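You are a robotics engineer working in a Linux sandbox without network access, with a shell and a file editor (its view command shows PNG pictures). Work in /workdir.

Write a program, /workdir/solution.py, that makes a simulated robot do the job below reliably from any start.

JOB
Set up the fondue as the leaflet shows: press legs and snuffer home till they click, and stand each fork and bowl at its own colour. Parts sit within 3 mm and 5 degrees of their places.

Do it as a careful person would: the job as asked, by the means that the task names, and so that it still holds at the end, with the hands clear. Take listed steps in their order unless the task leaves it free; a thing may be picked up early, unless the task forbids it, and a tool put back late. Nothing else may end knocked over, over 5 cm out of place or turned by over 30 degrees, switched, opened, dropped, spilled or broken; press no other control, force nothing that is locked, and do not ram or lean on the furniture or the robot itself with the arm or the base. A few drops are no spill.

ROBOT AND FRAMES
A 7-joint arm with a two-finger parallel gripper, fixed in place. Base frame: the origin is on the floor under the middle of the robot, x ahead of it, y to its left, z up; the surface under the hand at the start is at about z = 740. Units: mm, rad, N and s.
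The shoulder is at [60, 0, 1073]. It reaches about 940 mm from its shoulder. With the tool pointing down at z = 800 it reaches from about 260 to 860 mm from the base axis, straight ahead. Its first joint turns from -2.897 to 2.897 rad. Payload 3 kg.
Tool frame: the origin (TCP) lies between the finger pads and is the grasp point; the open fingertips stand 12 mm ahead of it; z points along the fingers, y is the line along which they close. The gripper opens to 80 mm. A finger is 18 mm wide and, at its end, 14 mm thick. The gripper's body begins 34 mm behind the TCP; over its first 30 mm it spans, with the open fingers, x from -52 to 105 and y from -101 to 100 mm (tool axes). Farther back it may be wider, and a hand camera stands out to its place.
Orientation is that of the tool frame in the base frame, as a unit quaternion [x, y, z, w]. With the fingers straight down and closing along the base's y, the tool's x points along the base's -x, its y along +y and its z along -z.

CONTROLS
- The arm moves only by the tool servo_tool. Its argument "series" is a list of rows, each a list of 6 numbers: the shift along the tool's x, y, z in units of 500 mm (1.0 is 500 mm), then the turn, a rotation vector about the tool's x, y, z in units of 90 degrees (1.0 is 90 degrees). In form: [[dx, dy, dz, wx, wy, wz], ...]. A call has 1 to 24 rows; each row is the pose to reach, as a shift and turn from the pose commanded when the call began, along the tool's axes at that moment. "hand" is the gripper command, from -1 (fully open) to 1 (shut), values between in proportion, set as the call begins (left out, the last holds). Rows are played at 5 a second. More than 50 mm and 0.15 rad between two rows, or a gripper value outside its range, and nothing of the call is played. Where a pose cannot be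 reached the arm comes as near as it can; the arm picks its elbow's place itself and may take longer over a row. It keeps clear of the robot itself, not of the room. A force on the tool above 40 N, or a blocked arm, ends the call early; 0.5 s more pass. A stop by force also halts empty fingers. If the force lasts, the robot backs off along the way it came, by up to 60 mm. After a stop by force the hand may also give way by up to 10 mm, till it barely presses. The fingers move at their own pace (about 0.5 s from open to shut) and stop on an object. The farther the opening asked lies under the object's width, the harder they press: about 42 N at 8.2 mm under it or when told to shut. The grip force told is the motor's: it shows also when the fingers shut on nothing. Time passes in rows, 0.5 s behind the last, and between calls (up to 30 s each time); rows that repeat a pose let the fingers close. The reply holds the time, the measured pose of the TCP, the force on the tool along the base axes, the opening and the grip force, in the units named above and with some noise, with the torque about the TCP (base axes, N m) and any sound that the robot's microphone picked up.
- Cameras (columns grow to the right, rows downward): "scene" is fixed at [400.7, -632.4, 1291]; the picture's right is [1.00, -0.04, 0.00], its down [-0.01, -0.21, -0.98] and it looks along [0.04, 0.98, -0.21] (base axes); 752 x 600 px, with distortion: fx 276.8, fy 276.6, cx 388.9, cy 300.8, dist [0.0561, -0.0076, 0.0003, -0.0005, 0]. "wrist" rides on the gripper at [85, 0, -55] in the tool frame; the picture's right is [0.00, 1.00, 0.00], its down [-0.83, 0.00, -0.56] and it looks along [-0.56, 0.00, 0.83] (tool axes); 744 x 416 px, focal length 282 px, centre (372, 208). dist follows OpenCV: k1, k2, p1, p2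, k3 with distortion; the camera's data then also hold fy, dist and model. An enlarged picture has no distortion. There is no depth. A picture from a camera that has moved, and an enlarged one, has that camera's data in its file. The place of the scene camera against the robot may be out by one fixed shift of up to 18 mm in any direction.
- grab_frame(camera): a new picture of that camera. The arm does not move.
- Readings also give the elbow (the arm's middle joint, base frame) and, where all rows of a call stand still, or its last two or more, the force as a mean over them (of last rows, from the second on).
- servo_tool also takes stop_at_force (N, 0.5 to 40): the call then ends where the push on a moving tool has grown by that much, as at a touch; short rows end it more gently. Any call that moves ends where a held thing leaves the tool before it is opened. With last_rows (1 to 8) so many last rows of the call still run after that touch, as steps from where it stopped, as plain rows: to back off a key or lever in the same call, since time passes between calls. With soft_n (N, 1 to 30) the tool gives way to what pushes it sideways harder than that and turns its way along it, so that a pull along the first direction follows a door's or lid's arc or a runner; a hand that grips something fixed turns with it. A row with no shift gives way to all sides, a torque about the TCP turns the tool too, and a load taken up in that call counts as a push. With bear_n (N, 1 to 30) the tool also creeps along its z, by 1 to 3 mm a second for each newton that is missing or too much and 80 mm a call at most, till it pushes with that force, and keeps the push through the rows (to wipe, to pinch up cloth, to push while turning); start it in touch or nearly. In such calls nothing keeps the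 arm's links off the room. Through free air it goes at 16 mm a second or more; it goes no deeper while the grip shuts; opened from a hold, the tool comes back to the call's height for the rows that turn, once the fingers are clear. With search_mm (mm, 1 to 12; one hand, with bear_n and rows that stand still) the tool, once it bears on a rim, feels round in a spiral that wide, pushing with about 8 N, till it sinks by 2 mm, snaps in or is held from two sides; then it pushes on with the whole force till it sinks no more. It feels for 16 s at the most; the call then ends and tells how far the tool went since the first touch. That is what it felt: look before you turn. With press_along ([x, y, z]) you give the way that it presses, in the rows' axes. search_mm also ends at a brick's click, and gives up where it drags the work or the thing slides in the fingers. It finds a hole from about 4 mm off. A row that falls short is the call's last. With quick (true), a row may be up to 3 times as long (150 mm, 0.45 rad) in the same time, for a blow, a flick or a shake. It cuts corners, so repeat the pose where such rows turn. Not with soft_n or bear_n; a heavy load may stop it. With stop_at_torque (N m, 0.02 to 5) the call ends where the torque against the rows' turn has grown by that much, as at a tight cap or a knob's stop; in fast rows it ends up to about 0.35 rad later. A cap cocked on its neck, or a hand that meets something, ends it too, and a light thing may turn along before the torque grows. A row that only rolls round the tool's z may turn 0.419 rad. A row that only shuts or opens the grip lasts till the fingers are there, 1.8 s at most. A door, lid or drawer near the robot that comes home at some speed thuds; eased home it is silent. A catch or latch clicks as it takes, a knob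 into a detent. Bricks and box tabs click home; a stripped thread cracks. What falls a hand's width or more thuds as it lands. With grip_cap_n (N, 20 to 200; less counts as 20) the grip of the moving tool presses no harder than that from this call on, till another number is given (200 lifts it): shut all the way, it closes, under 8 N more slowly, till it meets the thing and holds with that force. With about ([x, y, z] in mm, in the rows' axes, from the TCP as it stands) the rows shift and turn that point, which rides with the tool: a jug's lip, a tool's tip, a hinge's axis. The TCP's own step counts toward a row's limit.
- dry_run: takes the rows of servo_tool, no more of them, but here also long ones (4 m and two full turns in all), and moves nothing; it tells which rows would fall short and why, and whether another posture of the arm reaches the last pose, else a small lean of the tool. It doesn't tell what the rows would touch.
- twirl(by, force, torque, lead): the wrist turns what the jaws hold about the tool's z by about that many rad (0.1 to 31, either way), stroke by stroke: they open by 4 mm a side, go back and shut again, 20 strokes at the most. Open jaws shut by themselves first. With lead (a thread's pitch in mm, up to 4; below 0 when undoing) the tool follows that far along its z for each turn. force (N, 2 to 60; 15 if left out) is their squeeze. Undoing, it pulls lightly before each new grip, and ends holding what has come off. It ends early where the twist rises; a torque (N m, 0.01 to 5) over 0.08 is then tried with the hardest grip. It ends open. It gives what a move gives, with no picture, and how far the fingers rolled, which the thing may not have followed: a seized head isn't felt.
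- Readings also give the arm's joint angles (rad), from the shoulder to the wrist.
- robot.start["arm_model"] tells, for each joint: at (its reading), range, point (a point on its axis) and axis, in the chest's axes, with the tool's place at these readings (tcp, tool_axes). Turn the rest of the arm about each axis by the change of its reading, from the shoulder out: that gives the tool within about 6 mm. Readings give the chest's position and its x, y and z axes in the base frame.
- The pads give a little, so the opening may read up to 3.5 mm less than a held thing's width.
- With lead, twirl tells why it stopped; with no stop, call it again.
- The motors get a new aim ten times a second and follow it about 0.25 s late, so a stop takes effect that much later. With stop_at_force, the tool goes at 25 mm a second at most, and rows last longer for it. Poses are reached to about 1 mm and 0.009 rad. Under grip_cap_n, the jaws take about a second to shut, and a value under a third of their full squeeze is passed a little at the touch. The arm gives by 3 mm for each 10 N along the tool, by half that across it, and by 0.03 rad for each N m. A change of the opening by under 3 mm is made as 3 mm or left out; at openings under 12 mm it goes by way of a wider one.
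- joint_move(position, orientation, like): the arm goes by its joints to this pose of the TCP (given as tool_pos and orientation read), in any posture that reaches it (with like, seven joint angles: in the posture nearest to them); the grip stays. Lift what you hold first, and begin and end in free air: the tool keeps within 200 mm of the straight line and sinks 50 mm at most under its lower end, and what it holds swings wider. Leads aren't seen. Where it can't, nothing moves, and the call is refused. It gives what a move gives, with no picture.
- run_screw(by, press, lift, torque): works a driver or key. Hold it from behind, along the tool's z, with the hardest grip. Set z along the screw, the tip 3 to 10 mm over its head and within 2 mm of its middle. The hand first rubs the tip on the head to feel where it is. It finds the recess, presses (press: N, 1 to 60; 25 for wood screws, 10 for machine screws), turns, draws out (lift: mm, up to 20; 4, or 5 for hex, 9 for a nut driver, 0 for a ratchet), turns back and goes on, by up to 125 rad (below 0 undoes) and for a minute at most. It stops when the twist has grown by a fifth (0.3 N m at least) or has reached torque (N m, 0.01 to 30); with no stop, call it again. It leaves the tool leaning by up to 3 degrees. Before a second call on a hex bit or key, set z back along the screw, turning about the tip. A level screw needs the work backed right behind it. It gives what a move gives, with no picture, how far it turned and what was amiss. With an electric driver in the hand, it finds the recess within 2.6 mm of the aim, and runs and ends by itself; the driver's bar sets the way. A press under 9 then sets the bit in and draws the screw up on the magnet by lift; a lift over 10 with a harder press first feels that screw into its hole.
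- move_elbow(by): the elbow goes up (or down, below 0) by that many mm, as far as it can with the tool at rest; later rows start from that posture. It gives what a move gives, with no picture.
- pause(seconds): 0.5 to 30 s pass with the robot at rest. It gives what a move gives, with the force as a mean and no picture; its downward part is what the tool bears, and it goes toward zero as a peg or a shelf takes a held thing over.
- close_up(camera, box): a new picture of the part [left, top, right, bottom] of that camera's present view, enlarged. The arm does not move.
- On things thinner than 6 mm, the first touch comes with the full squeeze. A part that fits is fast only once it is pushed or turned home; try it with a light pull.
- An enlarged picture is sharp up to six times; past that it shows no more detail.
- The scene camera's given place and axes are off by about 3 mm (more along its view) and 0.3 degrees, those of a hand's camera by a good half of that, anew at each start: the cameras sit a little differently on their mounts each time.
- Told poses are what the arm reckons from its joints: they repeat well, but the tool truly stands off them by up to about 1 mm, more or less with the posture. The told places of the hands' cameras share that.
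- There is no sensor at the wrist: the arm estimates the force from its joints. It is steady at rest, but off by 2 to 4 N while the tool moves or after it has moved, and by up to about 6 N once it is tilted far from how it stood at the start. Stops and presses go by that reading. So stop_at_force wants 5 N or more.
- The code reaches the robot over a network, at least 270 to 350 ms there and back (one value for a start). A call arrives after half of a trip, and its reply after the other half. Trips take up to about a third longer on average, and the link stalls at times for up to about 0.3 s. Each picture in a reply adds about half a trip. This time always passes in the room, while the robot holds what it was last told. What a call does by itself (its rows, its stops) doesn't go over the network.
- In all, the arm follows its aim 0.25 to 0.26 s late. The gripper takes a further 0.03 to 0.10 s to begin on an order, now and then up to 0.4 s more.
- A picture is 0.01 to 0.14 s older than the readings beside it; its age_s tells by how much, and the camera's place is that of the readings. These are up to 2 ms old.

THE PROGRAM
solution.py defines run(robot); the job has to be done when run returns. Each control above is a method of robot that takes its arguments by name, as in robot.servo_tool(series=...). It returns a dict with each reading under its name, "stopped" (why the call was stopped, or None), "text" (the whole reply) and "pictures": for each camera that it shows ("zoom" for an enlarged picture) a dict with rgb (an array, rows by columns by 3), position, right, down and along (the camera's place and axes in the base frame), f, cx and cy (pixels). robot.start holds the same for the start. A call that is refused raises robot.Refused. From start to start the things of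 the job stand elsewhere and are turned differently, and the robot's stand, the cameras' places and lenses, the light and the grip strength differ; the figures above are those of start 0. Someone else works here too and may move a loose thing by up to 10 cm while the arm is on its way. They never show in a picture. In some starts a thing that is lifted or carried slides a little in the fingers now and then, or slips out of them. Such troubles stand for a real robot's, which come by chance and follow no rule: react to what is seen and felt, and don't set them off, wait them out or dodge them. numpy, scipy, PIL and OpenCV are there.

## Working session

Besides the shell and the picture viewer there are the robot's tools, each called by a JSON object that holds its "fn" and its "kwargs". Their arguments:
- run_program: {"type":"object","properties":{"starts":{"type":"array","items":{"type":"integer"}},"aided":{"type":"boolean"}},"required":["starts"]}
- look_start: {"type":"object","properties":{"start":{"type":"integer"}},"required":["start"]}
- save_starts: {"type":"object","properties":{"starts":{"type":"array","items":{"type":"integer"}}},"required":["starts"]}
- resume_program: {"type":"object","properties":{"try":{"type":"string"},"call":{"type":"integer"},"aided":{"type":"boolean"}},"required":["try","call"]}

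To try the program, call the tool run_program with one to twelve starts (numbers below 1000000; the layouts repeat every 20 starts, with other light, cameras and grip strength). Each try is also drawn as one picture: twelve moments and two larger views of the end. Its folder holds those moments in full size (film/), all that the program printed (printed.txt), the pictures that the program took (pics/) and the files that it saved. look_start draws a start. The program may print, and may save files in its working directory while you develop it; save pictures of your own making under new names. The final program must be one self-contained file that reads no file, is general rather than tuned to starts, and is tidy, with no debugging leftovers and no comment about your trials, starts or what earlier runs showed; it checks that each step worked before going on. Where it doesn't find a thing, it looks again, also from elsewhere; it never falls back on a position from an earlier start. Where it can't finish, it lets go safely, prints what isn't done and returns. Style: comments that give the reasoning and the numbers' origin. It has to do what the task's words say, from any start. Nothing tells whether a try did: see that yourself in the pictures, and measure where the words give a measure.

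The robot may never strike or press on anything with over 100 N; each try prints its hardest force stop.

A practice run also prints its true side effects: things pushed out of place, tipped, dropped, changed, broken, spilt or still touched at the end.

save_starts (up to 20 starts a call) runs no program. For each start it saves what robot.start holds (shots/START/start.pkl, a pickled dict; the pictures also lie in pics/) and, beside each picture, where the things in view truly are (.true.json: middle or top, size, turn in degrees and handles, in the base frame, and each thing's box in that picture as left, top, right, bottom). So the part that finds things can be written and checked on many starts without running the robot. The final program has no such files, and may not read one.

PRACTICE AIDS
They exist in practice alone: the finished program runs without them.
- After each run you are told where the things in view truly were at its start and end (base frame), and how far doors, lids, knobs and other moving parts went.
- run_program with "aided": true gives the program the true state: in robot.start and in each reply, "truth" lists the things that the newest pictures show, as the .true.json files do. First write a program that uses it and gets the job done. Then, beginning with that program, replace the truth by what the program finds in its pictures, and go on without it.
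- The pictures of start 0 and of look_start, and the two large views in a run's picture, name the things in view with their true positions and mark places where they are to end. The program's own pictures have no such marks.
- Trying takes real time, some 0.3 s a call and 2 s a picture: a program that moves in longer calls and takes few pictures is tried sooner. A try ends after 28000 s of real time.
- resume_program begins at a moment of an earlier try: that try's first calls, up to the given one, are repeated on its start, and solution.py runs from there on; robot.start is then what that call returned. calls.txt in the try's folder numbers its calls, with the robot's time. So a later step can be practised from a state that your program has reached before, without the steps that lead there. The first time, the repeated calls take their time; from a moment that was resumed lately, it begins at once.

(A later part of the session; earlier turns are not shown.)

```bash
cd /workdir; ls; ls dev src runs; wc -l src/*.py; cat src/a_shapes.py
```

```text
__pycache__
dev
pics
runs
shots
solution.py
src
start0
dev:
base.py
build.sh
cal005.npy
ed.py
ex1.py
ex2.py
ex3.py
ex4.py
ex5.py
ex6.py
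ex7.py
geo.py
hook.py
k1.py
k2.py
k3.py
kin.py
m1.py
m2.py
m3.py
m4.py
mont.py
p1.py
p2.py
p3.py
p4.py
resume.py
rp.py
s_jump.py
sol.py
t1.py
t2.py
t3.py
t4.py
t5.py
t6.py
t7.py
v1.py
v2.py
vis.py

runs:
002_start1
003_start9
004_start9
005_start9
006_start10
007_start0
008_start9
009_start13
010_start13
011_start3
012_start3
013_start3
014_start3
015_start3

src:
a_shapes.py
b_vision.py
c_planning.py
d_arm.py
e_scene.py
f_job.py
  313 src/a_shapes.py
  255 src/b_vision.py
  207 src/c_planning.py
  108 src/d_arm.py
  191 src/e_scene.py
  410 src/f_job.py
 1484 total
"""Sets up the fondue set as its leaflet shows.

The leaflet's order is: board (it lies ready), burner, snuffer, four legs, ring, pot, six forks,
three bowls. Every part goes through the same cycle: find it, plan a grasp and a low carry, take
it, see how it sits in the fingers, bring it over its seat, feel it home, let go, and look whether
it sits right. A part that slips out or sits wrong is found again and goes through the cycle anew.

Things are found by laying their known outlines over the edges in the wrist camera's pictures.
Poses are 4 x 4 matrices in the base frame; lengths are mm, angles rad, forces N.
"""
from collections import namedtuple
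from contextlib import suppress
from copy import copy

import cv2
import numpy as np
from numpy.linalg import inv, norm
from scipy.optimize import least_squares, linear_sum_assignment
from scipy.spatial.transform import Rotation

DEG = np.pi / 180
UP = np.array([0.0, 0.0, 1.0])


# ---------------------------------------------------------------------------------------------
# Poses
# ---------------------------------------------------------------------------------------------

def pose(place=(0, 0, 0), axes=np.eye(3)):
    T = np.eye(4)
    T[:3, :3], T[:3, 3] = axes, place
    return T


def turn(vector):
    return cv2.Rodrigues(np.array(vector, float))[0]


def spin(angle, place=(0, 0, 0)):
    return pose(place, turn(UP * angle))


def turn_vector(axes):
    return Rotation.from_matrix(axes).as_rotvec()


def squared_up(axes):
    u, _, v = np.linalg.svd(axes)
    return u @ v


def carried(T, points):
    """The points moved by a pose, or by each of a stack of poses."""
    place = T[:3, 3] if T.ndim == 2 else T[:, None, :3, 3]
    return np.asarray(points, float) @ np.swapaxes(T[..., :3, :3], -1, -2) + place


def stacked(places, turn_vectors=None):
    T = np.tile(np.eye(4), (len(places), 1, 1))
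    T[:, :3, 3] = places
    if turn_vectors is not None:
        T[:, :3, :3] = Rotation.from_rotvec(turn_vectors).as_matrix()
    return T


def shifted(T, by):
    return pose(T[:3, 3] + by, T[:3, :3])


def at_height(T, z):
    return shifted(T, UP * (z - T[2, 3]))


def unit(v):
    return v / (norm(v, axis=-1, keepdims=True) + 1e-12)


def heading(angle):
    return np.array([np.cos(angle), np.sin(angle), 0.0])


def bearing(v):
    return np.arctan2(v[1], v[0])


def wrapped(angle, period=2 * np.pi):
    return (angle + period / 2) % period - period / 2


def lean(T):
    """Angle between the pose's z axis and the vertical."""
    return np.arccos(np.clip(T[2, 2], -1, 1))


def lying(angle, z):
    """The pose at height z whose z axis is level and points to the bearing `angle`."""
    return pose(UP * z, np.c_[heading(angle + np.pi / 2), UP, heading(angle)])


def upright(T):
    """The pose turned by the least angle that makes its z axis vertical."""
    return pose(T[:3, 3], turn(unit(np.cross(T[:3, 2], UP)) * lean(T)) @ T[:3, :3])


def apart(A, B):
    """Distance and angle between two poses."""
    return norm(A[:3, 3] - B[:3, 3]), norm(turn_vector(A[:3, :3].T @ B[:3, :3]))


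def subdivided(way, mm, rad):
    """The poses after way[0] along straight moves through way, at most mm and rad apart."""
    out = []
    for A, B in zip(way, way[1:]):
        move, roll = B[:3, 3] - A[:3, 3], turn_vector(A[:3, :3].T @ B[:3, :3])
        n = max(1, int(np.ceil(max(norm(move) / mm, norm(roll) / rad))))
        out += [pose(A[:3, 3] + move * i / n, A[:3, :3] @ turn(roll * i / n))
                for i in range(1, n + 1)]
    return out


def tool_pose(place, facing, tilt=0.0):
    """The tool with its camera looking towards the bearing `facing`, and the fingers tilted that
    way from straight down. A positive tilt thus brings the camera low, a negative one high."""
    z = heading(facing) * np.sin(tilt) - UP * np.cos(tilt)
    x = -heading(facing) * np.cos(tilt) - UP * np.sin(tilt)
    return pose(place, np.c_[x, np.cross(z, x), z])


# ---------------------------------------------------------------------------------------------
# The set's parts. All sizes were triangulated from enlarged pictures (to about 0.2 mm). A part's
# origin is the middle of its foot and its z points up, as it stands in the finished set.
# ---------------------------------------------------------------------------------------------

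def circle(x, y, z, r, n):
    """Points, and the steps from each to the next."""
    a = np.arange(n) * 2 * np.pi / n
    return (np.c_[x + r * np.cos(a), y + r * np.sin(a), np.full(n, z)],
            np.c_[-np.sin(a), np.cos(a), np.zeros(n)] * 2 * np.pi * r / n)


def segment(a, b, step=0.7):
    a, b = np.array(a, float), np.array(b, float)
    n = int(np.ceil(norm(b - a) / step))
    return a + (b - a) * ((np.arange(n) + 0.5) / n)[:, None], np.tile((b - a) / n, (n, 1))


def convex_chunks(x, y, z0, z1, r, bore):
    """The corners of convex pieces of a cylinder: sectors of a wide ring, else short lengths."""
    if bore > 20:
        corners = np.array([circle(x, y, z, radius, 24)[0] for z in (z0, z1)
                            for radius in (bore, r)])
        return [corners[:, [i - 1, i]].reshape(-1, 3) for i in range(24)]
    cuts = [circle(x, y, z, r, 24)[0] for z in np.linspace(z0, z1, 2 + int((z1 - z0) / 25))]
    return [np.vstack(pair) for pair in zip(cuts, cuts[1:])]


class Shape:
    """solids: cylinders (x, y, z0, z1, radius, bore), which hide and are in the way;
    sides: those stretches (x, y, z0, z1, radius) whose flanks show as two straight edges;
    rims: circles (x, y, z, radius) and lines: pairs of points that show as edges;
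    paint: (colour, points) that tell the part from others of its size;
    halo: points beside the paint, from which it stands out."""

    def __init__(self, solids, rims, sides=(), lines=(), paint=None, halo=()):
        self.solids, self.sides, self.halo = np.array(solids, float), sides, halo
        self.colour, self.spots = (paint[0], np.array(paint[1], float)) if paint else (None, None)
        edges = [circle(*rim, int(9 * rim[3])) for rim in rims]
        edges += [segment(*line) for line in lines]
        self.points, self.steps = (np.vstack(e) for e in zip(*edges))
        self.height = self.solids[:, 3].max()
        self.middle = UP * self.height / 2
        self.probe = self.spots[0] if paint else self.middle  # the point that searches go by
        self.hull = np.vstack([circle(x, y, z, r, int(np.clip(r / 2, 6, 36)))[0]
                               for x, y, z0, z1, r, _ in self.solids
                               for z in np.linspace(z0, z1, 2 + int((z1 - z0) / 12))])
        self.chunks = [chunk for solid in self.solids for chunk in convex_chunks(*solid)]

    def holds(self, points, slack):
        """Which points (part frame) lie within one of the solids, each grown by slack."""
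        x, y, z0, z1, r, bore = self.solids.T[:, :, None]
        out = np.hypot(points[:, 0] - x, points[:, 1] - y)
        return ((abs(2 * points[:, 2] - z0 - z1) < z1 - z0 + 2 * slack)
                & (out < r + slack) & (out > bore - slack)).any(0)

    def hides(self, points, eye, slack):
        """Which points (part frame) lie behind one of the solids, each shrunk by slack."""
        x, y, z0, z1, r, bore = self.solids.T[:, :, None]
        ray = eye - points
        rise = np.where(abs(ray[:, 2]) < 1e-6, 1e-6, ray[:, 2])
        a, b = (z0 + slack - points[:, 2]) / rise, (z1 - slack - points[:, 2]) / rise
        t0, t1 = np.maximum(np.minimum(a, b), 0), np.minimum(np.maximum(a, b), 1)
        px, py = points[:, 0] - x, points[:, 1] - y
        nearest = -(px * ray[:, 0] + py * ray[:, 1]) / (ray[:, 0] ** 2 + ray[:, 1] ** 2 + 1e-9)
        d0, d1, least = (np.hypot(px + t * ray[:, 0], py + t * ray[:, 1])
                         for t in (t0, t1, np.clip(nearest, t0, t1)))
        return ((t0 < t1) & (least < r - slack) & (np.maximum(d0, d1) > bore + slack)).any(0)

    def outline(self, T, view, others=(), most=1500):
        """Points and directions (part frame) of the edges that the view sees of the part at T,
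        evenly spread over the picture and 2 pixels apart at the least."""
        eye = carried(inv(T), view.eye)
        edges = [(self.points, self.steps)]
        for x, y, z0, z1, r in self.sides:
            to_eye = eye[:2] - (x, y)
            if norm(to_eye) > 1.5 * r:
                for side in (-1, 1):
                    at = r * heading(bearing(to_eye) + side * np.arccos(r / norm(to_eye)))
                    edges.append(segment(at + (x, y, z0), at + (x, y, z1)))
        points, steps = (np.vstack(e) for e in zip(*edges))
        rays = points - eye
        along = np.cumsum(view.f * norm(np.cross(steps, rays), axis=1) / (rays ** 2).sum(1))
        keep = np.unique(along // max(2, along[-1] / most), return_index=True)[1]
        points, steps = points[keep], steps[keep]
        seen = ~self.hides(points, eye, 0.45)
        for other in others:
            into = inv(other.pose)
            seen &= ~other.shape.hides(carried(into @ T, points), carried(into, view.eye), -0.8)
        return points[seen], steps[seen]


# The table's height as the task gives it. Above it: the faces that things stand on, the trays'
# rims, and the tallest of the trays' fittings (the legs' cups).
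TABLE = 740.0
TRAY, RAILS, DECK, RIMS, CLUTTER = 4.0, 12.0, 20.0, 15.0, 30.0

# Places on the board. Its y points to the fork tubes, its x along the pot's handles.
SOCKETS = [62 * heading(a * DEG) for a in (135, 45, 225, 315)]
TUBES = [118 * heading((35 + 22 * i) * DEG) for i in range(6)]
COASTERS = [106 * heading(a * DEG) for a in (310, 270, 230)]
FORK_COLOURS = ("white", "purple", "yellow", "green", "blue", "red")
BOWL_COLOURS = ("green", "yellow", "red")

BOARD = Shape(
    solids=[(0, 0, 0, DECK, 140, -9)]
    + [(x, y, DECK, 29, 11.1, 4.6) for x, y, _ in SOCKETS]
    + [(x, y, DECK, 26, 32.1, 30.3) for x, y, _ in [(0, 0, 0), *COASTERS]]
    + [(x, y, DECK, 75, 8.5, 6.0) for x, y, _ in TUBES],
    rims=[(x, y, 28.9, r) for x, y, _ in SOCKETS for r in (11.1, 4.65)]
    + [(x, y, 25.8, r) for x, y, _ in [(0, 0, 0), *COASTERS] for r in (32.1, 30.3)]
    + [(x, y, 75, r) for x, y, _ in TUBES for r in (8.5, 6.0)],
    sides=[(x, y, 25, 73, 8.5) for x, y, _ in TUBES])
BOARD_EDGE = Shape(solids=[(0, 0, 0, DECK, 140, -9)], rims=[(0, 0, DECK, 139.5), (0, 0, 26, 31.2)])

BURNER = Shape(
    solids=[(0, 0, 0, 26, 28, -9), (0, 0, 26, 34, 23.5, -9), (0, 0, 34, 35, 22.5, -9)],
    rims=[(0, 0, 35, 20), (0, 0, 34.9, 22.5), (0, 0, 25.9, 28), (0, 0, 0.3, 27.8)],
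    sides=[(0, 0, 3, 25, 28)],
    paint=("blue", [(0, 0, 35), *circle(0, 0, 35, 14, 8)[0]]))

SNUFFER = Shape(
    solids=[(0, 0, 0, 12, 28, -9), (0, 0, 12, 26, 8, -9), (0, 0, 26, 27, 7, -9)],
    rims=[(0, 0, 11.9, 28), (0, 0, 0, 28), (0, 0, 26.9, 7)],
    sides=[(0, 0, 1, 11, 28), (0, 0, 13, 25, 8)],
    paint=("dark", [(0, 0, 27), *circle(0, 0, 12, 20, 8)[0]]))

LEG = Shape(
    solids=[(0, 0, 0, 8, 3.5, -9), (0, 0, 8, 76, 6.5, -9), (0, 0, 76, 84, 3.5, -9)],
    rims=[(0, 0, 84, 2.7), (0, 0, 75.6, 6.3), (0, 0, 8.2, 6.4), (0, 0, 0.5, 3.1)],
    sides=[(0, 0, 1, 8, 3.5), (0, 0, 9, 75, 6.5), (0, 0, 76.5, 83, 3.5)])
CUP = Shape(solids=[(0, 0, 0, 25.5, 14, 7)], rims=[(0, 0, 25.5, 14)])
LEG_IN_CUP = Shape(
    solids=[*CUP.solids, *LEG.solids],
    rims=[(0, 0, 84, 2.5), (0, 0, 75.6, 6.3), (0, 0, 25.5, 13.8), (0, 0, 25.5, 7.6), (0, 0, 0, 14)],
    sides=[(0, 0, 2, 24, 13.8), (0, 0, 27, 75, 6.5), (0, 0, 76.5, 83, 3.5)])

RING = Shape(
    solids=[(0, 0, 0, 9, 73, 51)],
    rims=[(0, 0, 8.9, 73), (0, 0, 8.9, 52.5), (0, 0, 0, 73), (0, 0, 0, 51)]
    + [(x, y, 8.9, 4.1) for x, y, _ in SOCKETS] * 2,
    paint=("dark", circle(0, 0, 9, 63, 12)[0]))

POT = Shape(
    solids=[(0, 0, 0, 6, 50, -9), (0, 0, 6, 9, 62.6, -9), (0, 0, 9, 75, 66, 62.6)]
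    + [(x, y, 58, 63, 11, -9) for x in (-77, 77) for y in (-8, 8)],
    rims=[(0, 0, 75, 66), (0, 0, 75, 62.6)],
    lines=[((88 * x, -18, z), (88 * x, 18, z)) for x in (-1, 1) for z in (58, 63)]
    + [((67 * x, y, z), (88 * x, y, z)) for x in (-1, 1) for y in (-18, 18) for z in (58, 63)])


def bowl_shape(colour):
    return Shape(solids=[(0, 0, 0, 36, 28, -9)], rims=[(0, 0, 36, 28), (0, 0, 35.9, 24.9)],
                 sides=[(0, 0, 3, 34, 28)],
                 paint=(colour, [(0, 0, 32), *circle(0, 0, 32, 15, 6)[0],
                                 *circle(0, 0, 36, 26.5, 8)[0]]))


def fork_shape(colour, lies=False):
    """The origin is between the tines' points; the tines spread along x. The halo tells a fork
    that lies flat from a tray's rim."""
    halo = [(x * s, 0, z) for s in (-1, 1) for x, z in (
        (6, 118), (6, 123), (10, 145), (10, 165), (10, 185), (2, 217), (2, 220))]
    return Shape(
        solids=[(0, 0, 0, 130, 2.15, -9), (0, 0, 130, 210, 6, -9)],
        rims=[(0, 0, 210, 4.6), (0, 0, 208.6, 6), (0, 0, 131.4, 6)],
        sides=[(0, 0, 32, 128, 2.15), (0, 0, 132, 170, 6), (0, 0, 170, 208, 6)],
        lines=[((3.0 * s, 0, 0), (3.5 * s, 0, 22)) for s in (-1, 1)],
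        paint=(colour, [(0, 0, z) for z in (170, 138, 149, 160, 180, 191, 202)]),
        halo=halo if lies else ())


class Thing:
    """A shape and where it is believed to be (None while that isn't known)."""

    def __init__(self, name, shape, T=None):
        self.name, self.shape, self.pose = name, shape, T

    @property
    def middle(self):
        return carried(self.pose, self.shape.middle)

    @property
    def hull(self):
        return carried(self.pose, self.shape.hull)
```

```bash
cd /workdir; cat src/b_vision.py src/c_planning.py
```

```text
# ---------------------------------------------------------------------------------------------
# Seeing
# ---------------------------------------------------------------------------------------------

# Hue (degrees, from and to) and least saturation of the paints. The gaps leave room for a colour
# cast; the wooden table and board lie between red and yellow.
PAINTS = {"red": (-25, 14, 0.42), "yellow": (36, 66, 0.55), "green": (62, 170, 0.18),
          "blue": (185, 240, 0.25), "purple": (255, 335, 0.22)}


def finger_corners(gap, side):
    """Tool-frame corners of a finger's tip and of its shank, measured in side views."""
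    def ring(z, half, *faces):
        return [(x, side * (gap / 2 + y), z) for x in (-half, half) for y in faces]
    return (ring(11.5, 9, 0, 14) + ring(-6, 9, 0, 14),
            ring(-6, 9, 7, 14) + ring(-22, 10.5, 13, 26) + ring(-36, 10.5, 13, 26))


def camera_pose(picture):
    axes = np.c_[picture["right"], picture["down"], picture["along"]]
    return pose(picture["position"], squared_up(axes))


class View:
    """One picture with its camera. `tool` is where the tool was when it was taken."""

    def __init__(self, picture, told_mount, mount, gap):
        self.tool = camera_pose(picture) @ inv(told_mount)
        self.f = picture["f"]
        self.centre = np.array([picture["cx"], picture["cy"]]) - 0.5  # as an array index
        self.image = cv2.GaussianBlur(np.asarray(picture["rgb"], np.float32), (0, 0), 0.8)
        self.size = np.array(self.image.shape[1::-1])
        self.cache = {}
        self.remount(mount)
        self.open = np.ones(self.image.shape[:2], np.uint8)
        self.open[:2], self.open[-2:], self.open[:, :2], self.open[:, -2:] = 0, 0, 0, 0
        for side in (-1, 1):
            for corners in finger_corners(gap, side):
                self.cover(carried(self.tool, corners))

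    def cover(self, corners):
        """Takes a convex body, with a narrow border, out of the part of the picture that counts."""
        if self.depth(corners).min() > 10:
            hull = cv2.convexHull(self.pixels(corners).astype(np.int32))
            cv2.fillConvexPoly(self.open, hull, 0)
            cv2.polylines(self.open, [hull], True, 0, int(self.f / 70))

    def without(self, things):
        """The view with these things covered, so that they can't be taken for something else.
        The board's top stays, since a part may lie on it."""
        view = copy(self)
        view.open, view.cache = self.open.copy(), {}
        for thing in things:
            for chunk in thing.shape.chunks:
                if np.ptp(chunk[:, 0]) < 200:
                    view.cover(carried(thing.pose, chunk))
        return view

    def overlapping(self, things, points):
        """Those of the things that share some of the picture with the points."""
        at = self.pixels(points)
        boxes = [self.pixels(thing.hull) for thing in things]
        return [thing for thing, box in zip(things, boxes)
                if (box.min(0) < at.max(0) + 20).all() and (box.max(0) > at.min(0) - 20).all()]

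    def remount(self, mount):
        self.camera = self.tool @ mount
        self.eye = self.camera[:3, 3]

    def depth(self, points):
        return np.maximum((points - self.eye) @ self.camera[:3, 2], 1.0)

    def pixels(self, points, moves=np.eye(4)):
        v = carried(inv(self.camera) @ moves, points)
        return self.centre + self.f * v[..., :2] / np.maximum(v[..., 2:], 1.0)

    def index(self, pixels):
        whole = np.clip(np.rint(pixels), 0, self.size - 1).astype(np.int32)
        return whole[..., 1], whole[..., 0]

    def shows(self, points):
        """Whether the points are in the picture and not behind a finger."""
        return self.open[self.index(self.pixels(points))] > 0

    def normals(self, points, steps):
        along = unit(self.pixels(points + 0.1 * steps) - self.pixels(points))
        return np.stack([along[..., 1], -along[..., 0]], -1)

    def painted(self, colour):
        """How strongly each pixel shows this colour; 0 where it can't be of it."""
        if colour not in self.cache:
            hue, saturation, value = cv2.split(cv2.cvtColor(self.image / 255, cv2.COLOR_RGB2HSV))
            if colour in PAINTS:
                first, last, least = PAINTS[colour]
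                paint = saturation * ((hue - first) % 360 < last - first) * (saturation > least)
            elif colour == "dark":
                paint = (1 - value) * (saturation < 0.45) * (value < 0.52)
            else:
                paint = value * (saturation < 0.38) * (value > 0.35)
            self.cache[colour] = paint * self.open
        return self.cache[colour]

    def edge_field(self, width):
        """Per pixel the doubled direction of the colour gradient, with a length that nears 1 at
        any clear edge. So an outline scores by how much of it lies on edges of its own direction,
        not by their contrast. `width` (pixels) is how far off an edge still counts."""
        level = int(np.clip(np.round(2 * np.log2(max(width, 1))), 0, 7))
        if level not in self.cache:
            blur = 2 ** (level / 2)
            image = cv2.GaussianBlur(self.image, (0, 0), 0.45 * blur) if level else self.image
            gx, gy = (cv2.Sobel(image, -1, *d) * (blur ** 0.7 / 8) for d in ((1, 0), (0, 1)))
            xx, yy, xy = (gx * gx).sum(2), (gy * gy).sum(2), (gx * gy).sum(2)
            # A gradient of 5 grey levels per pixel, well above the grain, counts half.
            self.cache[level] = (np.dstack([xx - yy, 2 * xy])
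                                 * (self.open / (xx + yy + 25))[..., None]).astype(np.float32)
        return self.cache[level]

    def edges_near(self, pixels, normals, reach):
        """The sub-pixel place of the best edge within reach along each normal, and if found."""
        steps = np.arange(-np.ceil(reach.max()) - 1, np.ceil(reach.max()) + 1.1, 0.5)
        at = (pixels[:, None] + steps[:, None] * normals[:, None]).astype(np.float32)
        profile = cv2.remap(self.image, at[..., 0], at[..., 1], cv2.INTER_LINEAR,
                            borderMode=cv2.BORDER_REPLICATE)
        slope, steps = norm(profile[:, 2:] - profile[:, :-2], axis=2), steps[1:-1]
        peak = (slope[:, 1:-1] >= slope[:, :-2]) & (slope[:, 1:-1] > slope[:, 2:])
        off = steps[1:-1] / reach[:, None]
        merit = np.sqrt(slope[:, 1:-1]) * np.exp(-off ** 2) * peak * (abs(off) < 1.1)
        k, i = merit.argmax(1) + 1, np.arange(len(pixels))
        a, b, c = slope[i, k - 1], slope[i, k], slope[i, k + 1]
        shift = steps[k] + 0.25 * (a - c) / np.minimum(a - 2 * b + c, -1e-6)
        return pixels + shift[:, None] * normals, (merit.max(1) > 0) & (b > 3)


def scores(view, shape, T, moves, slack, others=(), most=240):
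    """How well the shape matches at T moved by each of the moves: about 0 for no match, 0.5 to
    0.9 for a true one. Edges may be off by slack (mm). What is out of sight lowers it a little."""
    points, steps = shape.outline(T, view, others, most)
    if len(points) < 8:
        return np.zeros(len(moves))
    points = carried(T, points)
    n = view.normals(points, steps @ T[:3, :3].T)
    doubled = np.c_[n[:, 0] ** 2 - n[:, 1] ** 2, 2 * n[:, 0] * n[:, 1]].astype(np.float32)
    field = view.edge_field(slack * view.f / np.median(view.depth(points)))
    at = view.index(view.pixels(points, moves))
    # The ends of a long thin part weigh more than its flanks, which match any straight edge.
    weights = 1 / (1 + 0.9 * doubled @ doubled.mean(0))
    weights /= weights.mean()
    score = (np.einsum("kmc,mc->k", field[at], doubled * weights[:, None])
             / np.maximum(view.open[at] @ weights + 4, 0.45 * min(len(points), 160)))
    if shape.colour:
        paint, at = view.painted(shape.colour), view.index(view.pixels(carried(T, shape.spots), moves))
        share = ((paint[at] > 0).sum(1) + 0.5) / (view.open[at].sum(1) + 0.5)
        score *= np.interp(share, (0, 0.55), (0.3, 1))  # glare may wash out some of the spots
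        if len(shape.halo):
            strength = paint[at].sum(1) / np.maximum((paint[at] > 0).sum(1), 1)
            at = view.index(view.pixels(carried(T, shape.halo), moves))
            alike = (paint[at] > 0.85 * strength[:, None]).sum(1) / (view.open[at].sum(1) + 1)
            score *= np.interp(alike, (0.07, 0.4), (1, 0.3))
    return score


def score(view, shape, T, others=()):
    return scores(view, shape, T, np.eye(4)[None], 0.3, others, 1500)[0]


def grid(reach, step):
    """Level shifts."""
    a = np.arange(-np.ceil(reach / step), np.ceil(reach / step) + 0.5) * step
    return np.array([(x, y, 0) for x in a for y in a])


def sweep(view, shape, postures, centre, reach, step, count):
    """The best distinct matches within reach of centre; postures are poses over the origin.
    The outline changes little over a tile of 60 mm, so it is worked out once for each tile."""
    tile, found = grid(30, step), []
    for offset in grid(max(reach - 30, 0), 60):
        for posture in postures:
            T = shifted(posture, offset + (centre[0], centre[1], 0))
            probes = carried(T, shape.probe) + tile
            mask = view.painted(shape.colour) if shape.colour else view.open
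            shifts = tile[(mask[view.index(view.pixels(probes))] > 0)
                          & (norm(tile + offset, axis=1) < reach)]
            if len(shifts):
                values = scores(view, shape, T, stacked(shifts), step, most=130)
                for _ in range(3):
                    k = values.argmax()
                    found.append((values[k], shifted(T, shifts[k])))
                    values[norm(shifts - shifts[k], axis=1) < 10] = -1
    best = []
    for value, T in sorted(found, key=lambda f: -f[0]):
        if len(best) < count and value > 0.15 and all(
                norm(carried(T, shape.middle) - carried(B, shape.middle)) > 10
                or T[:3, 2] @ B[:3, 2] < 0.9 for B in best):
            best.append(T)
    return best


def match(views, shape, T, spread, others, frame):
    """The pose near T that matches the views best. spread is how far it may plausibly be off:
    three shifts and three turns in `frame`. Poses are scattered that widely, then ever more
    closely round the best so far; a plain fit would settle on the first shadow or highlight."""
    spread, random, x = np.array(spread, float), np.random.default_rng(0), np.zeros((1, 6))
    hull = carried(inv(frame) @ T, shape.hull[::5])

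    def moves(x):
        return frame @ stacked(x[:, :3] * spread[:3], x[:, 3:] * spread[3:]) @ inv(frame)

    stray = max(norm(carried(inv(frame) @ move @ frame, hull) - hull, axis=1).mean()
                for move in moves(np.eye(6)))
    for width in (1.2, 0.6, 0.3, 0.15, 0.08):
        x = np.vstack([x, *(x + width * random.normal(size=(1800 // len(x), *x.shape)))])
        values = np.mean([scores(view, shape, T, moves(x), 0.4 * width * stray, others)
                          for view in views], 0) - 0.003 * (x ** 2).sum(1)
        best = []
        for _ in range(12):
            best.append(x[values.argmax()])
            values[norm(x - best[-1], axis=1) < 1.2 * width] = -np.inf
        x = np.array(best)
    return fit(views, shape, moves(x[:1])[0] @ T, spread, others, frame, (0.8, 0.5))


def fit(views, shape, T, spread, others, frame, reaches):
    """Least-squares pose of the shape on the edges within each of the reaches (mm) in turn."""
    spread, inside, x = np.array(spread, float), inv(frame) @ T, np.zeros(6)

    def placed(x):
        return frame @ pose(x[:3] * spread[:3], turn(x[3:] * spread[3:])) @ inside

    def misses(x):
        return np.concatenate([((view.pixels(carried(placed(x), p)) - e) * n).sum(1) / blur
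                               for view, p, e, n, blur in pairs])

    for reach in reaches:
        now, pairs = placed(x), []
        for view in views:
            points, steps = shape.outline(now, view, others)
            seen = view.shows(carried(now, points))
            if seen.sum() >= 8:
                points, world = points[seen], carried(now, points[seen])
                n = view.normals(world, steps[seen] @ now[:3, :3].T)
                scale = view.f / view.depth(world)
                edge, ok = view.edges_near(view.pixels(world), n, np.maximum(reach * scale, 1.5))
                # An edge is good to 0.3 pixels, and the model to 0.1 mm.
                pairs.append((view, points[ok], edge[ok], n[ok], np.hypot(0.3, 0.1 * scale[ok])))
        if sum(len(pair[1]) for pair in pairs) < 8:
            break
        for _ in range(4):
            r = misses(x)
            J = np.array([(misses(x + 1e-3 * d) - r) / 1e-3 for d in np.eye(6)]).T
            # Strays count little, and neighbours err alike: some 40 points are independent.
            w = min(1, 40 / len(r)) / (1 + (r / max(2, 2.5 * np.median(abs(r)))) ** 2)
            x = x - np.linalg.solve(J.T @ (J * w[:, None]) + np.eye(6), J.T @ (r * w) + x)
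    return placed(x)


# ---------------------------------------------------------------------------------------------
# Planning: where the hand has room, and which posture of the arm lasts through a whole move
# ---------------------------------------------------------------------------------------------

def box(x, y, z, step):
    """Points on the faces of a box."""
    ticks = [np.linspace(a, b, 1 + int(np.ceil(abs(b - a) / step))) for a, b in (x, y, z)]
    points = np.stack(np.meshgrid(*ticks, indexing="ij"), -1)
    on_face = np.ones(points.shape[:3], bool)
    on_face[1:-1, 1:-1, 1:-1] = False
    return points[on_face]


def finger_points(gap):
    """Both fingers in the tool frame: 14 mm thick at the tip and 26 mm at the shank."""
    one = box((-9, 9), (0, 14), (-35, 11.5), 3.6)
    one[:, 1] = gap / 2 + one[:, 1] * np.interp(one[:, 2], (-22, -6), (26 / 14, 1))
    return np.vstack([one, one * (1, -1, 1)])


# The rest of the hand in the tool frame, measured in side views: the gripper's body, the block
# opposite the camera, the camera's bracket and housing, and the arm's last link with its grip.
HAND = np.vstack([
    box((-19, 19), (-101, 101), (-55, -35), 11), box((-27, 27), (-101, 101), (-105, -55), 14),
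    box((-52, -25), (-17, 17), (-80, -44), 10), box((30, 80), (-8, 8), (-98, -75), 12),
    *[segment((a[0], y, a[1]), (b[0], y, b[1]), 4)[0] for y in (-13, 0, 13)
      for a, b in (((76, -62), (97, -49)), ((97, -49), (113, -70)), ((113, -70), (92, -84)))],
    *[circle(0, 0, z, 45, 20)[0] for z in (-110, -135, -165)],
    box((-22, 22), (-92, -44), (-165, -120), 15)])
LINK_RADIUS = 70  # covers the wrist's joints and the forearm


class Relief:
    """Height maps of everything on the table, each grown sideways by one of the margins. All
    approaches are vertical, so what is above these maps can be reached and left."""

    MARGINS = (0.6, 4, 8, 14, 20, LINK_RADIUS)
    HALF = 700  # half the side of the mapped square around the board

    def __init__(self, board, things, shoulder):
        self.board, self.into, self.maps = board, inv(board), {}
        chunks = sorted((carried(self.into @ thing.pose, chunk) for thing in things
                         for chunk in thing.shape.chunks), key=lambda c: c[:, 2].max())
        chunks.append(circle(*carried(self.into, shoulder) + 70 * UP, 90, 24)[0])  # own column
        for margin in self.MARGINS:
            cell = max(0.7, margin / 5)
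            x = np.arange(-self.HALF, self.HALF, cell, dtype=np.float32)
            heights = np.zeros((len(x), len(x)), np.float32)
            for chunk in chunks:
                grown = (chunk[:, None, :2] + circle(0, 0, 0, margin, 12)[0][:, :2]).reshape(-1, 2)
                hull = cv2.convexHull(np.rint((grown + self.HALF) / cell).astype(np.int32))
                cv2.fillConvexPoly(heights, hull, float(chunk[:, 2].max()))
            # The leaflet, an A3 sheet at up to 66 degrees, stands 170 mm or more behind the
            # board's middle. Beyond the trays, whatever lies there is given 120 mm.
            y = x[:, None] + margin
            leaflet = np.clip(2.2 * (y - 170), 0, 280) * (abs(x) < 310 + margin)
            unknown = np.float32(120) * ((y > 300) | (abs(x) + margin > 580))
            self.maps[margin] = cell, np.maximum(heights, np.maximum(leaflet, unknown))

    def depth(self, points, margin, floor=0.0):
        """How far the points (base frame) lie under the map, or under a floor above the table."""
        cell, heights = self.maps[margin]
        local = carried(self.into, points)
        at = np.clip(np.rint((local[..., :2] + self.HALF) / cell), 0, len(heights) - 1).astype(int)
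        return np.maximum(heights[at[..., 1], at[..., 0]], floor) - local[..., 2]

    def lift(self, poses, cloud, margin, floor=0.0):
        """For each tool pose, how far it must rise to bring the cloud (tool frame) clear."""
        return self.depth(carried(poses, cloud), margin, floor).max(1)

    def tightness(self, poses, gap, floor=TRAY):
        """A cost for how close the hand comes to things at each pose; infinite if it touches.
        The body always gets the next wider margin, and stays over the trays' rims."""
        cost, fingers = np.full(len(poses), np.inf), finger_points(gap)
        for narrow, wide, price in zip(self.MARGINS, self.MARGINS[1:], (5, 2, 0.6, 0)):
            cost[(self.lift(poses, fingers, narrow, floor) < -0.5)
                 & (self.lift(poses, HAND, wide, RIMS) < -7)] = price
        return cost

    def clear_height(self, way, cloud):
        """The least height of the TCP at which the cloud passes along the way. Close to the two
        ends the margin narrows, as it must where a part stands beside another."""
        poses = np.array([way[0], *subdivided(way, 10, 0.08)])
        from_end = np.min([norm(poses[:, :2, 3] - end[:2, 3], axis=1)
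                           + 100 * norm(poses[:, :3, 0] - end[:3, 0], axis=1)
                           for end in (way[0], way[-1])], 0)
        level = np.searchsorted((12, 30, 50), from_end)
        return max((poses[level == k, 2, 3]
                    + self.lift(poses[level == k], cloud, self.MARGINS[k], CLUTTER)).max()
                   for k in set(level))

    def travel(self, start, end):
        """Stretches (lists of poses) that take the empty hand up, across and down."""
        z = self.clear_height([start, end], np.vstack([HAND, finger_points(20),
                                                       finger_points(80)])) + 25
        if z < min(start[2, 3], end[2, 3]):
            return [[end]]
        return [[at_height(start, max(z, start[2, 3]))], [at_height(end, max(z, end[2, 3]))], [end]]

    def carries(self, start, end, cloud):
        """Level ways from over start to over end, each as low as it can be: straight, or in an
        arc round the board's middle, where the stove grows. With their costs, the least first."""
        centre = self.board[:3, 3]
        a, b = start[:3, 3] - centre, end[:3, 3] - centre
        sweep_angle = wrapped(bearing(b) - bearing(a))
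        roll = turn_vector(start[:3, :3].T @ end[:3, :3])
        ways = [[start, end]]
        for angle in (sweep_angle, sweep_angle - np.copysign(2 * np.pi, sweep_angle)):
            for bulge in (0, 50):
                ways.append([
                    pose(centre + heading(bearing(a) + s * angle)
                         * ((1 - s) * norm(a[:2]) + s * norm(b[:2]) + bulge * np.sin(np.pi * s)),
                         start[:3, :3] @ turn(s * roll)) for s in np.linspace(0, 1, 17)])
        options = []
        for way in ways:
            z = max(self.clear_height(way, cloud) + 12, start[2, 3] + 15, end[2, 3] + 15)
            way = [at_height(T, z) for T in way]
            length = sum(apart(A, B)[0] for A, B in zip(way, way[1:]))
            options.append(((z - end[2, 3]) / 80 + length / 700, way))
        return sorted(options, key=lambda option: option[0])


class Chain:
    """The arm's kinematics, for many postures at once."""

    def __init__(self, start):
        model = start["arm_model"]
        chest = pose(start["chest position"], np.array(start["chest axes"]).T)
        self.at, (self.low, self.high) = np.array(model["at"]), np.array(model["range"]).T
        self.points = carried(chest, model["point"])
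        self.axes = unit(np.array(model["axis"]) @ chest[:3, :3].T)
        self.crosses = [np.cross(np.eye(3), axis) for axis in self.axes]
        self.tool = chest @ pose(model["tcp"], squared_up(np.array(model["tool_axes"]).T))
        self.shoulder = self.points[0]

    def forward(self, q):
        """The TCP, the tool's axes, and each joint's point and axis."""
        R, t = np.tile(np.eye(3), (len(q), 1, 1)), np.zeros((len(q), 3))
        points, axes = np.empty((2, len(q), 7, 3))
        for i, K in enumerate(self.crosses):
            points[:, i], axes[:, i] = R @ self.points[i] + t, R @ self.axes[i]
            angle = (q[:, i] - self.at[i])[:, None, None]
            R = R @ (np.eye(3) + np.sin(angle) * K + (1 - np.cos(angle)) * (K @ K))
            t = points[:, i] - R @ self.points[i]
        return R @ self.tool[:3, 3] + t, R @ self.tool[:3, :3], points, axes

    def step(self, q, T, centring=None):
        """One least-motion step towards T, as the robot makes them; with centring, the spare
        freedom moves the joints off their limits. Also gives the miss before the step (mm, a
        radian counting 300) and points in the forearm and in the wrist's two joints."""
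        tcp, R, points, axes = self.forward(q)
        D = T[..., :3, :3] @ R.transpose(0, 2, 1)
        twist = (D - D.transpose(0, 2, 1))[:, [2, 0, 1], [1, 2, 0]] / np.sqrt(
            np.maximum(1 + np.trace(D, axis1=1, axis2=2), 1e-6))[:, None]
        miss = np.c_[(T[..., :3, 3] - tcp) / 300, twist]
        Jt = np.concatenate([np.cross(axes, tcp[:, None] - points) / 300, axes], 2)
        J, drift = Jt.transpose(0, 2, 1), np.zeros_like(q)
        if centring is not None:
            drift = 0.01 / (q - self.low + 0.1) ** 2 - 0.01 / (self.high - q + 0.1) ** 2
            drift *= centring * np.minimum(1, 0.15 / (abs(drift).max(1, keepdims=True) + 1e-9))
        move = drift + (Jt @ np.linalg.solve(J @ Jt + 1e-4 * np.eye(6),
                                             miss[..., None] - J @ drift[..., None]))[..., 0]
        move *= np.minimum(1, 0.4 / (abs(move).max(1, keepdims=True) + 1e-9))
        elbow, wrist, head = points[:, 3], points[:, 4], tcp - 207 * R[:, :, 2]
        return (np.clip(q + move, self.low, self.high), 300 * norm(miss, axis=1),
                np.stack([(elbow + 2 * wrist) / 3, wrist, head], 1))

    def slack(self, q, miss, links, relief):
        """Each posture's least angle to a joint limit; -1 if it misses the pose or if the wrist
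        or forearm would touch something."""
        free = relief.depth(links, LINK_RADIUS).max(1) < -LINK_RADIUS
        return np.where(free & (miss < 3), np.minimum(q - self.low, self.high - q).min(1), -1)

    def postures(self, poses, count, relief, varied=False):
        """For each pose, count postures from scattered beginnings, and their slack. They are the
        best for that pose, or, if varied, also those that may suit what comes after it."""
        T = np.repeat(poses, count, 0)
        centring = np.linspace(0, 1, len(T))[:, None] ** 4 if varied else 1.0
        spread = np.random.default_rng(0).uniform([-1.2, -0.3, -1, 1.3, -2.5, 0, -3.3],
                                                  [1.2, 1, 1, 2.8, 2.5, 1.8, 1.8], (len(T), 7))
        spread[:, 0] += bearing((T[:, :3, 3] - self.shoulder).T)
        q = np.clip(spread, self.low, self.high)
        for i in range(45):
            q, miss, links = self.step(q, T, centring if i < 40 else None)
        return q, self.slack(q, miss, links, relief)

    def follow(self, q, way, relief):
        """Where the postures q end if the tool is servoed along the way, and their least slack."""
        least = np.full(len(q), np.inf)
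        for T in subdivided(way, 25, 0.1):
            before = q
            for _ in range(3):
                q, miss, links = self.step(q, T)
            # A joint that races is near a singularity, where the real arm may go another way.
            least = np.minimum.reduce([least, self.slack(q, miss, links, relief),
                                       0.6 - abs(q - before).max(1)])
            if least.max() < 0:
                break
        return q, least


def strain(slack):
    """A cost for coming near a joint limit. The real joints stray from the reckoned ones by some
    0.02 rad, and the aim is corrected by a few mm on the way."""
    return np.where(slack < 0.06, np.inf, 10 * np.maximum(0.35 - slack, 0))
```

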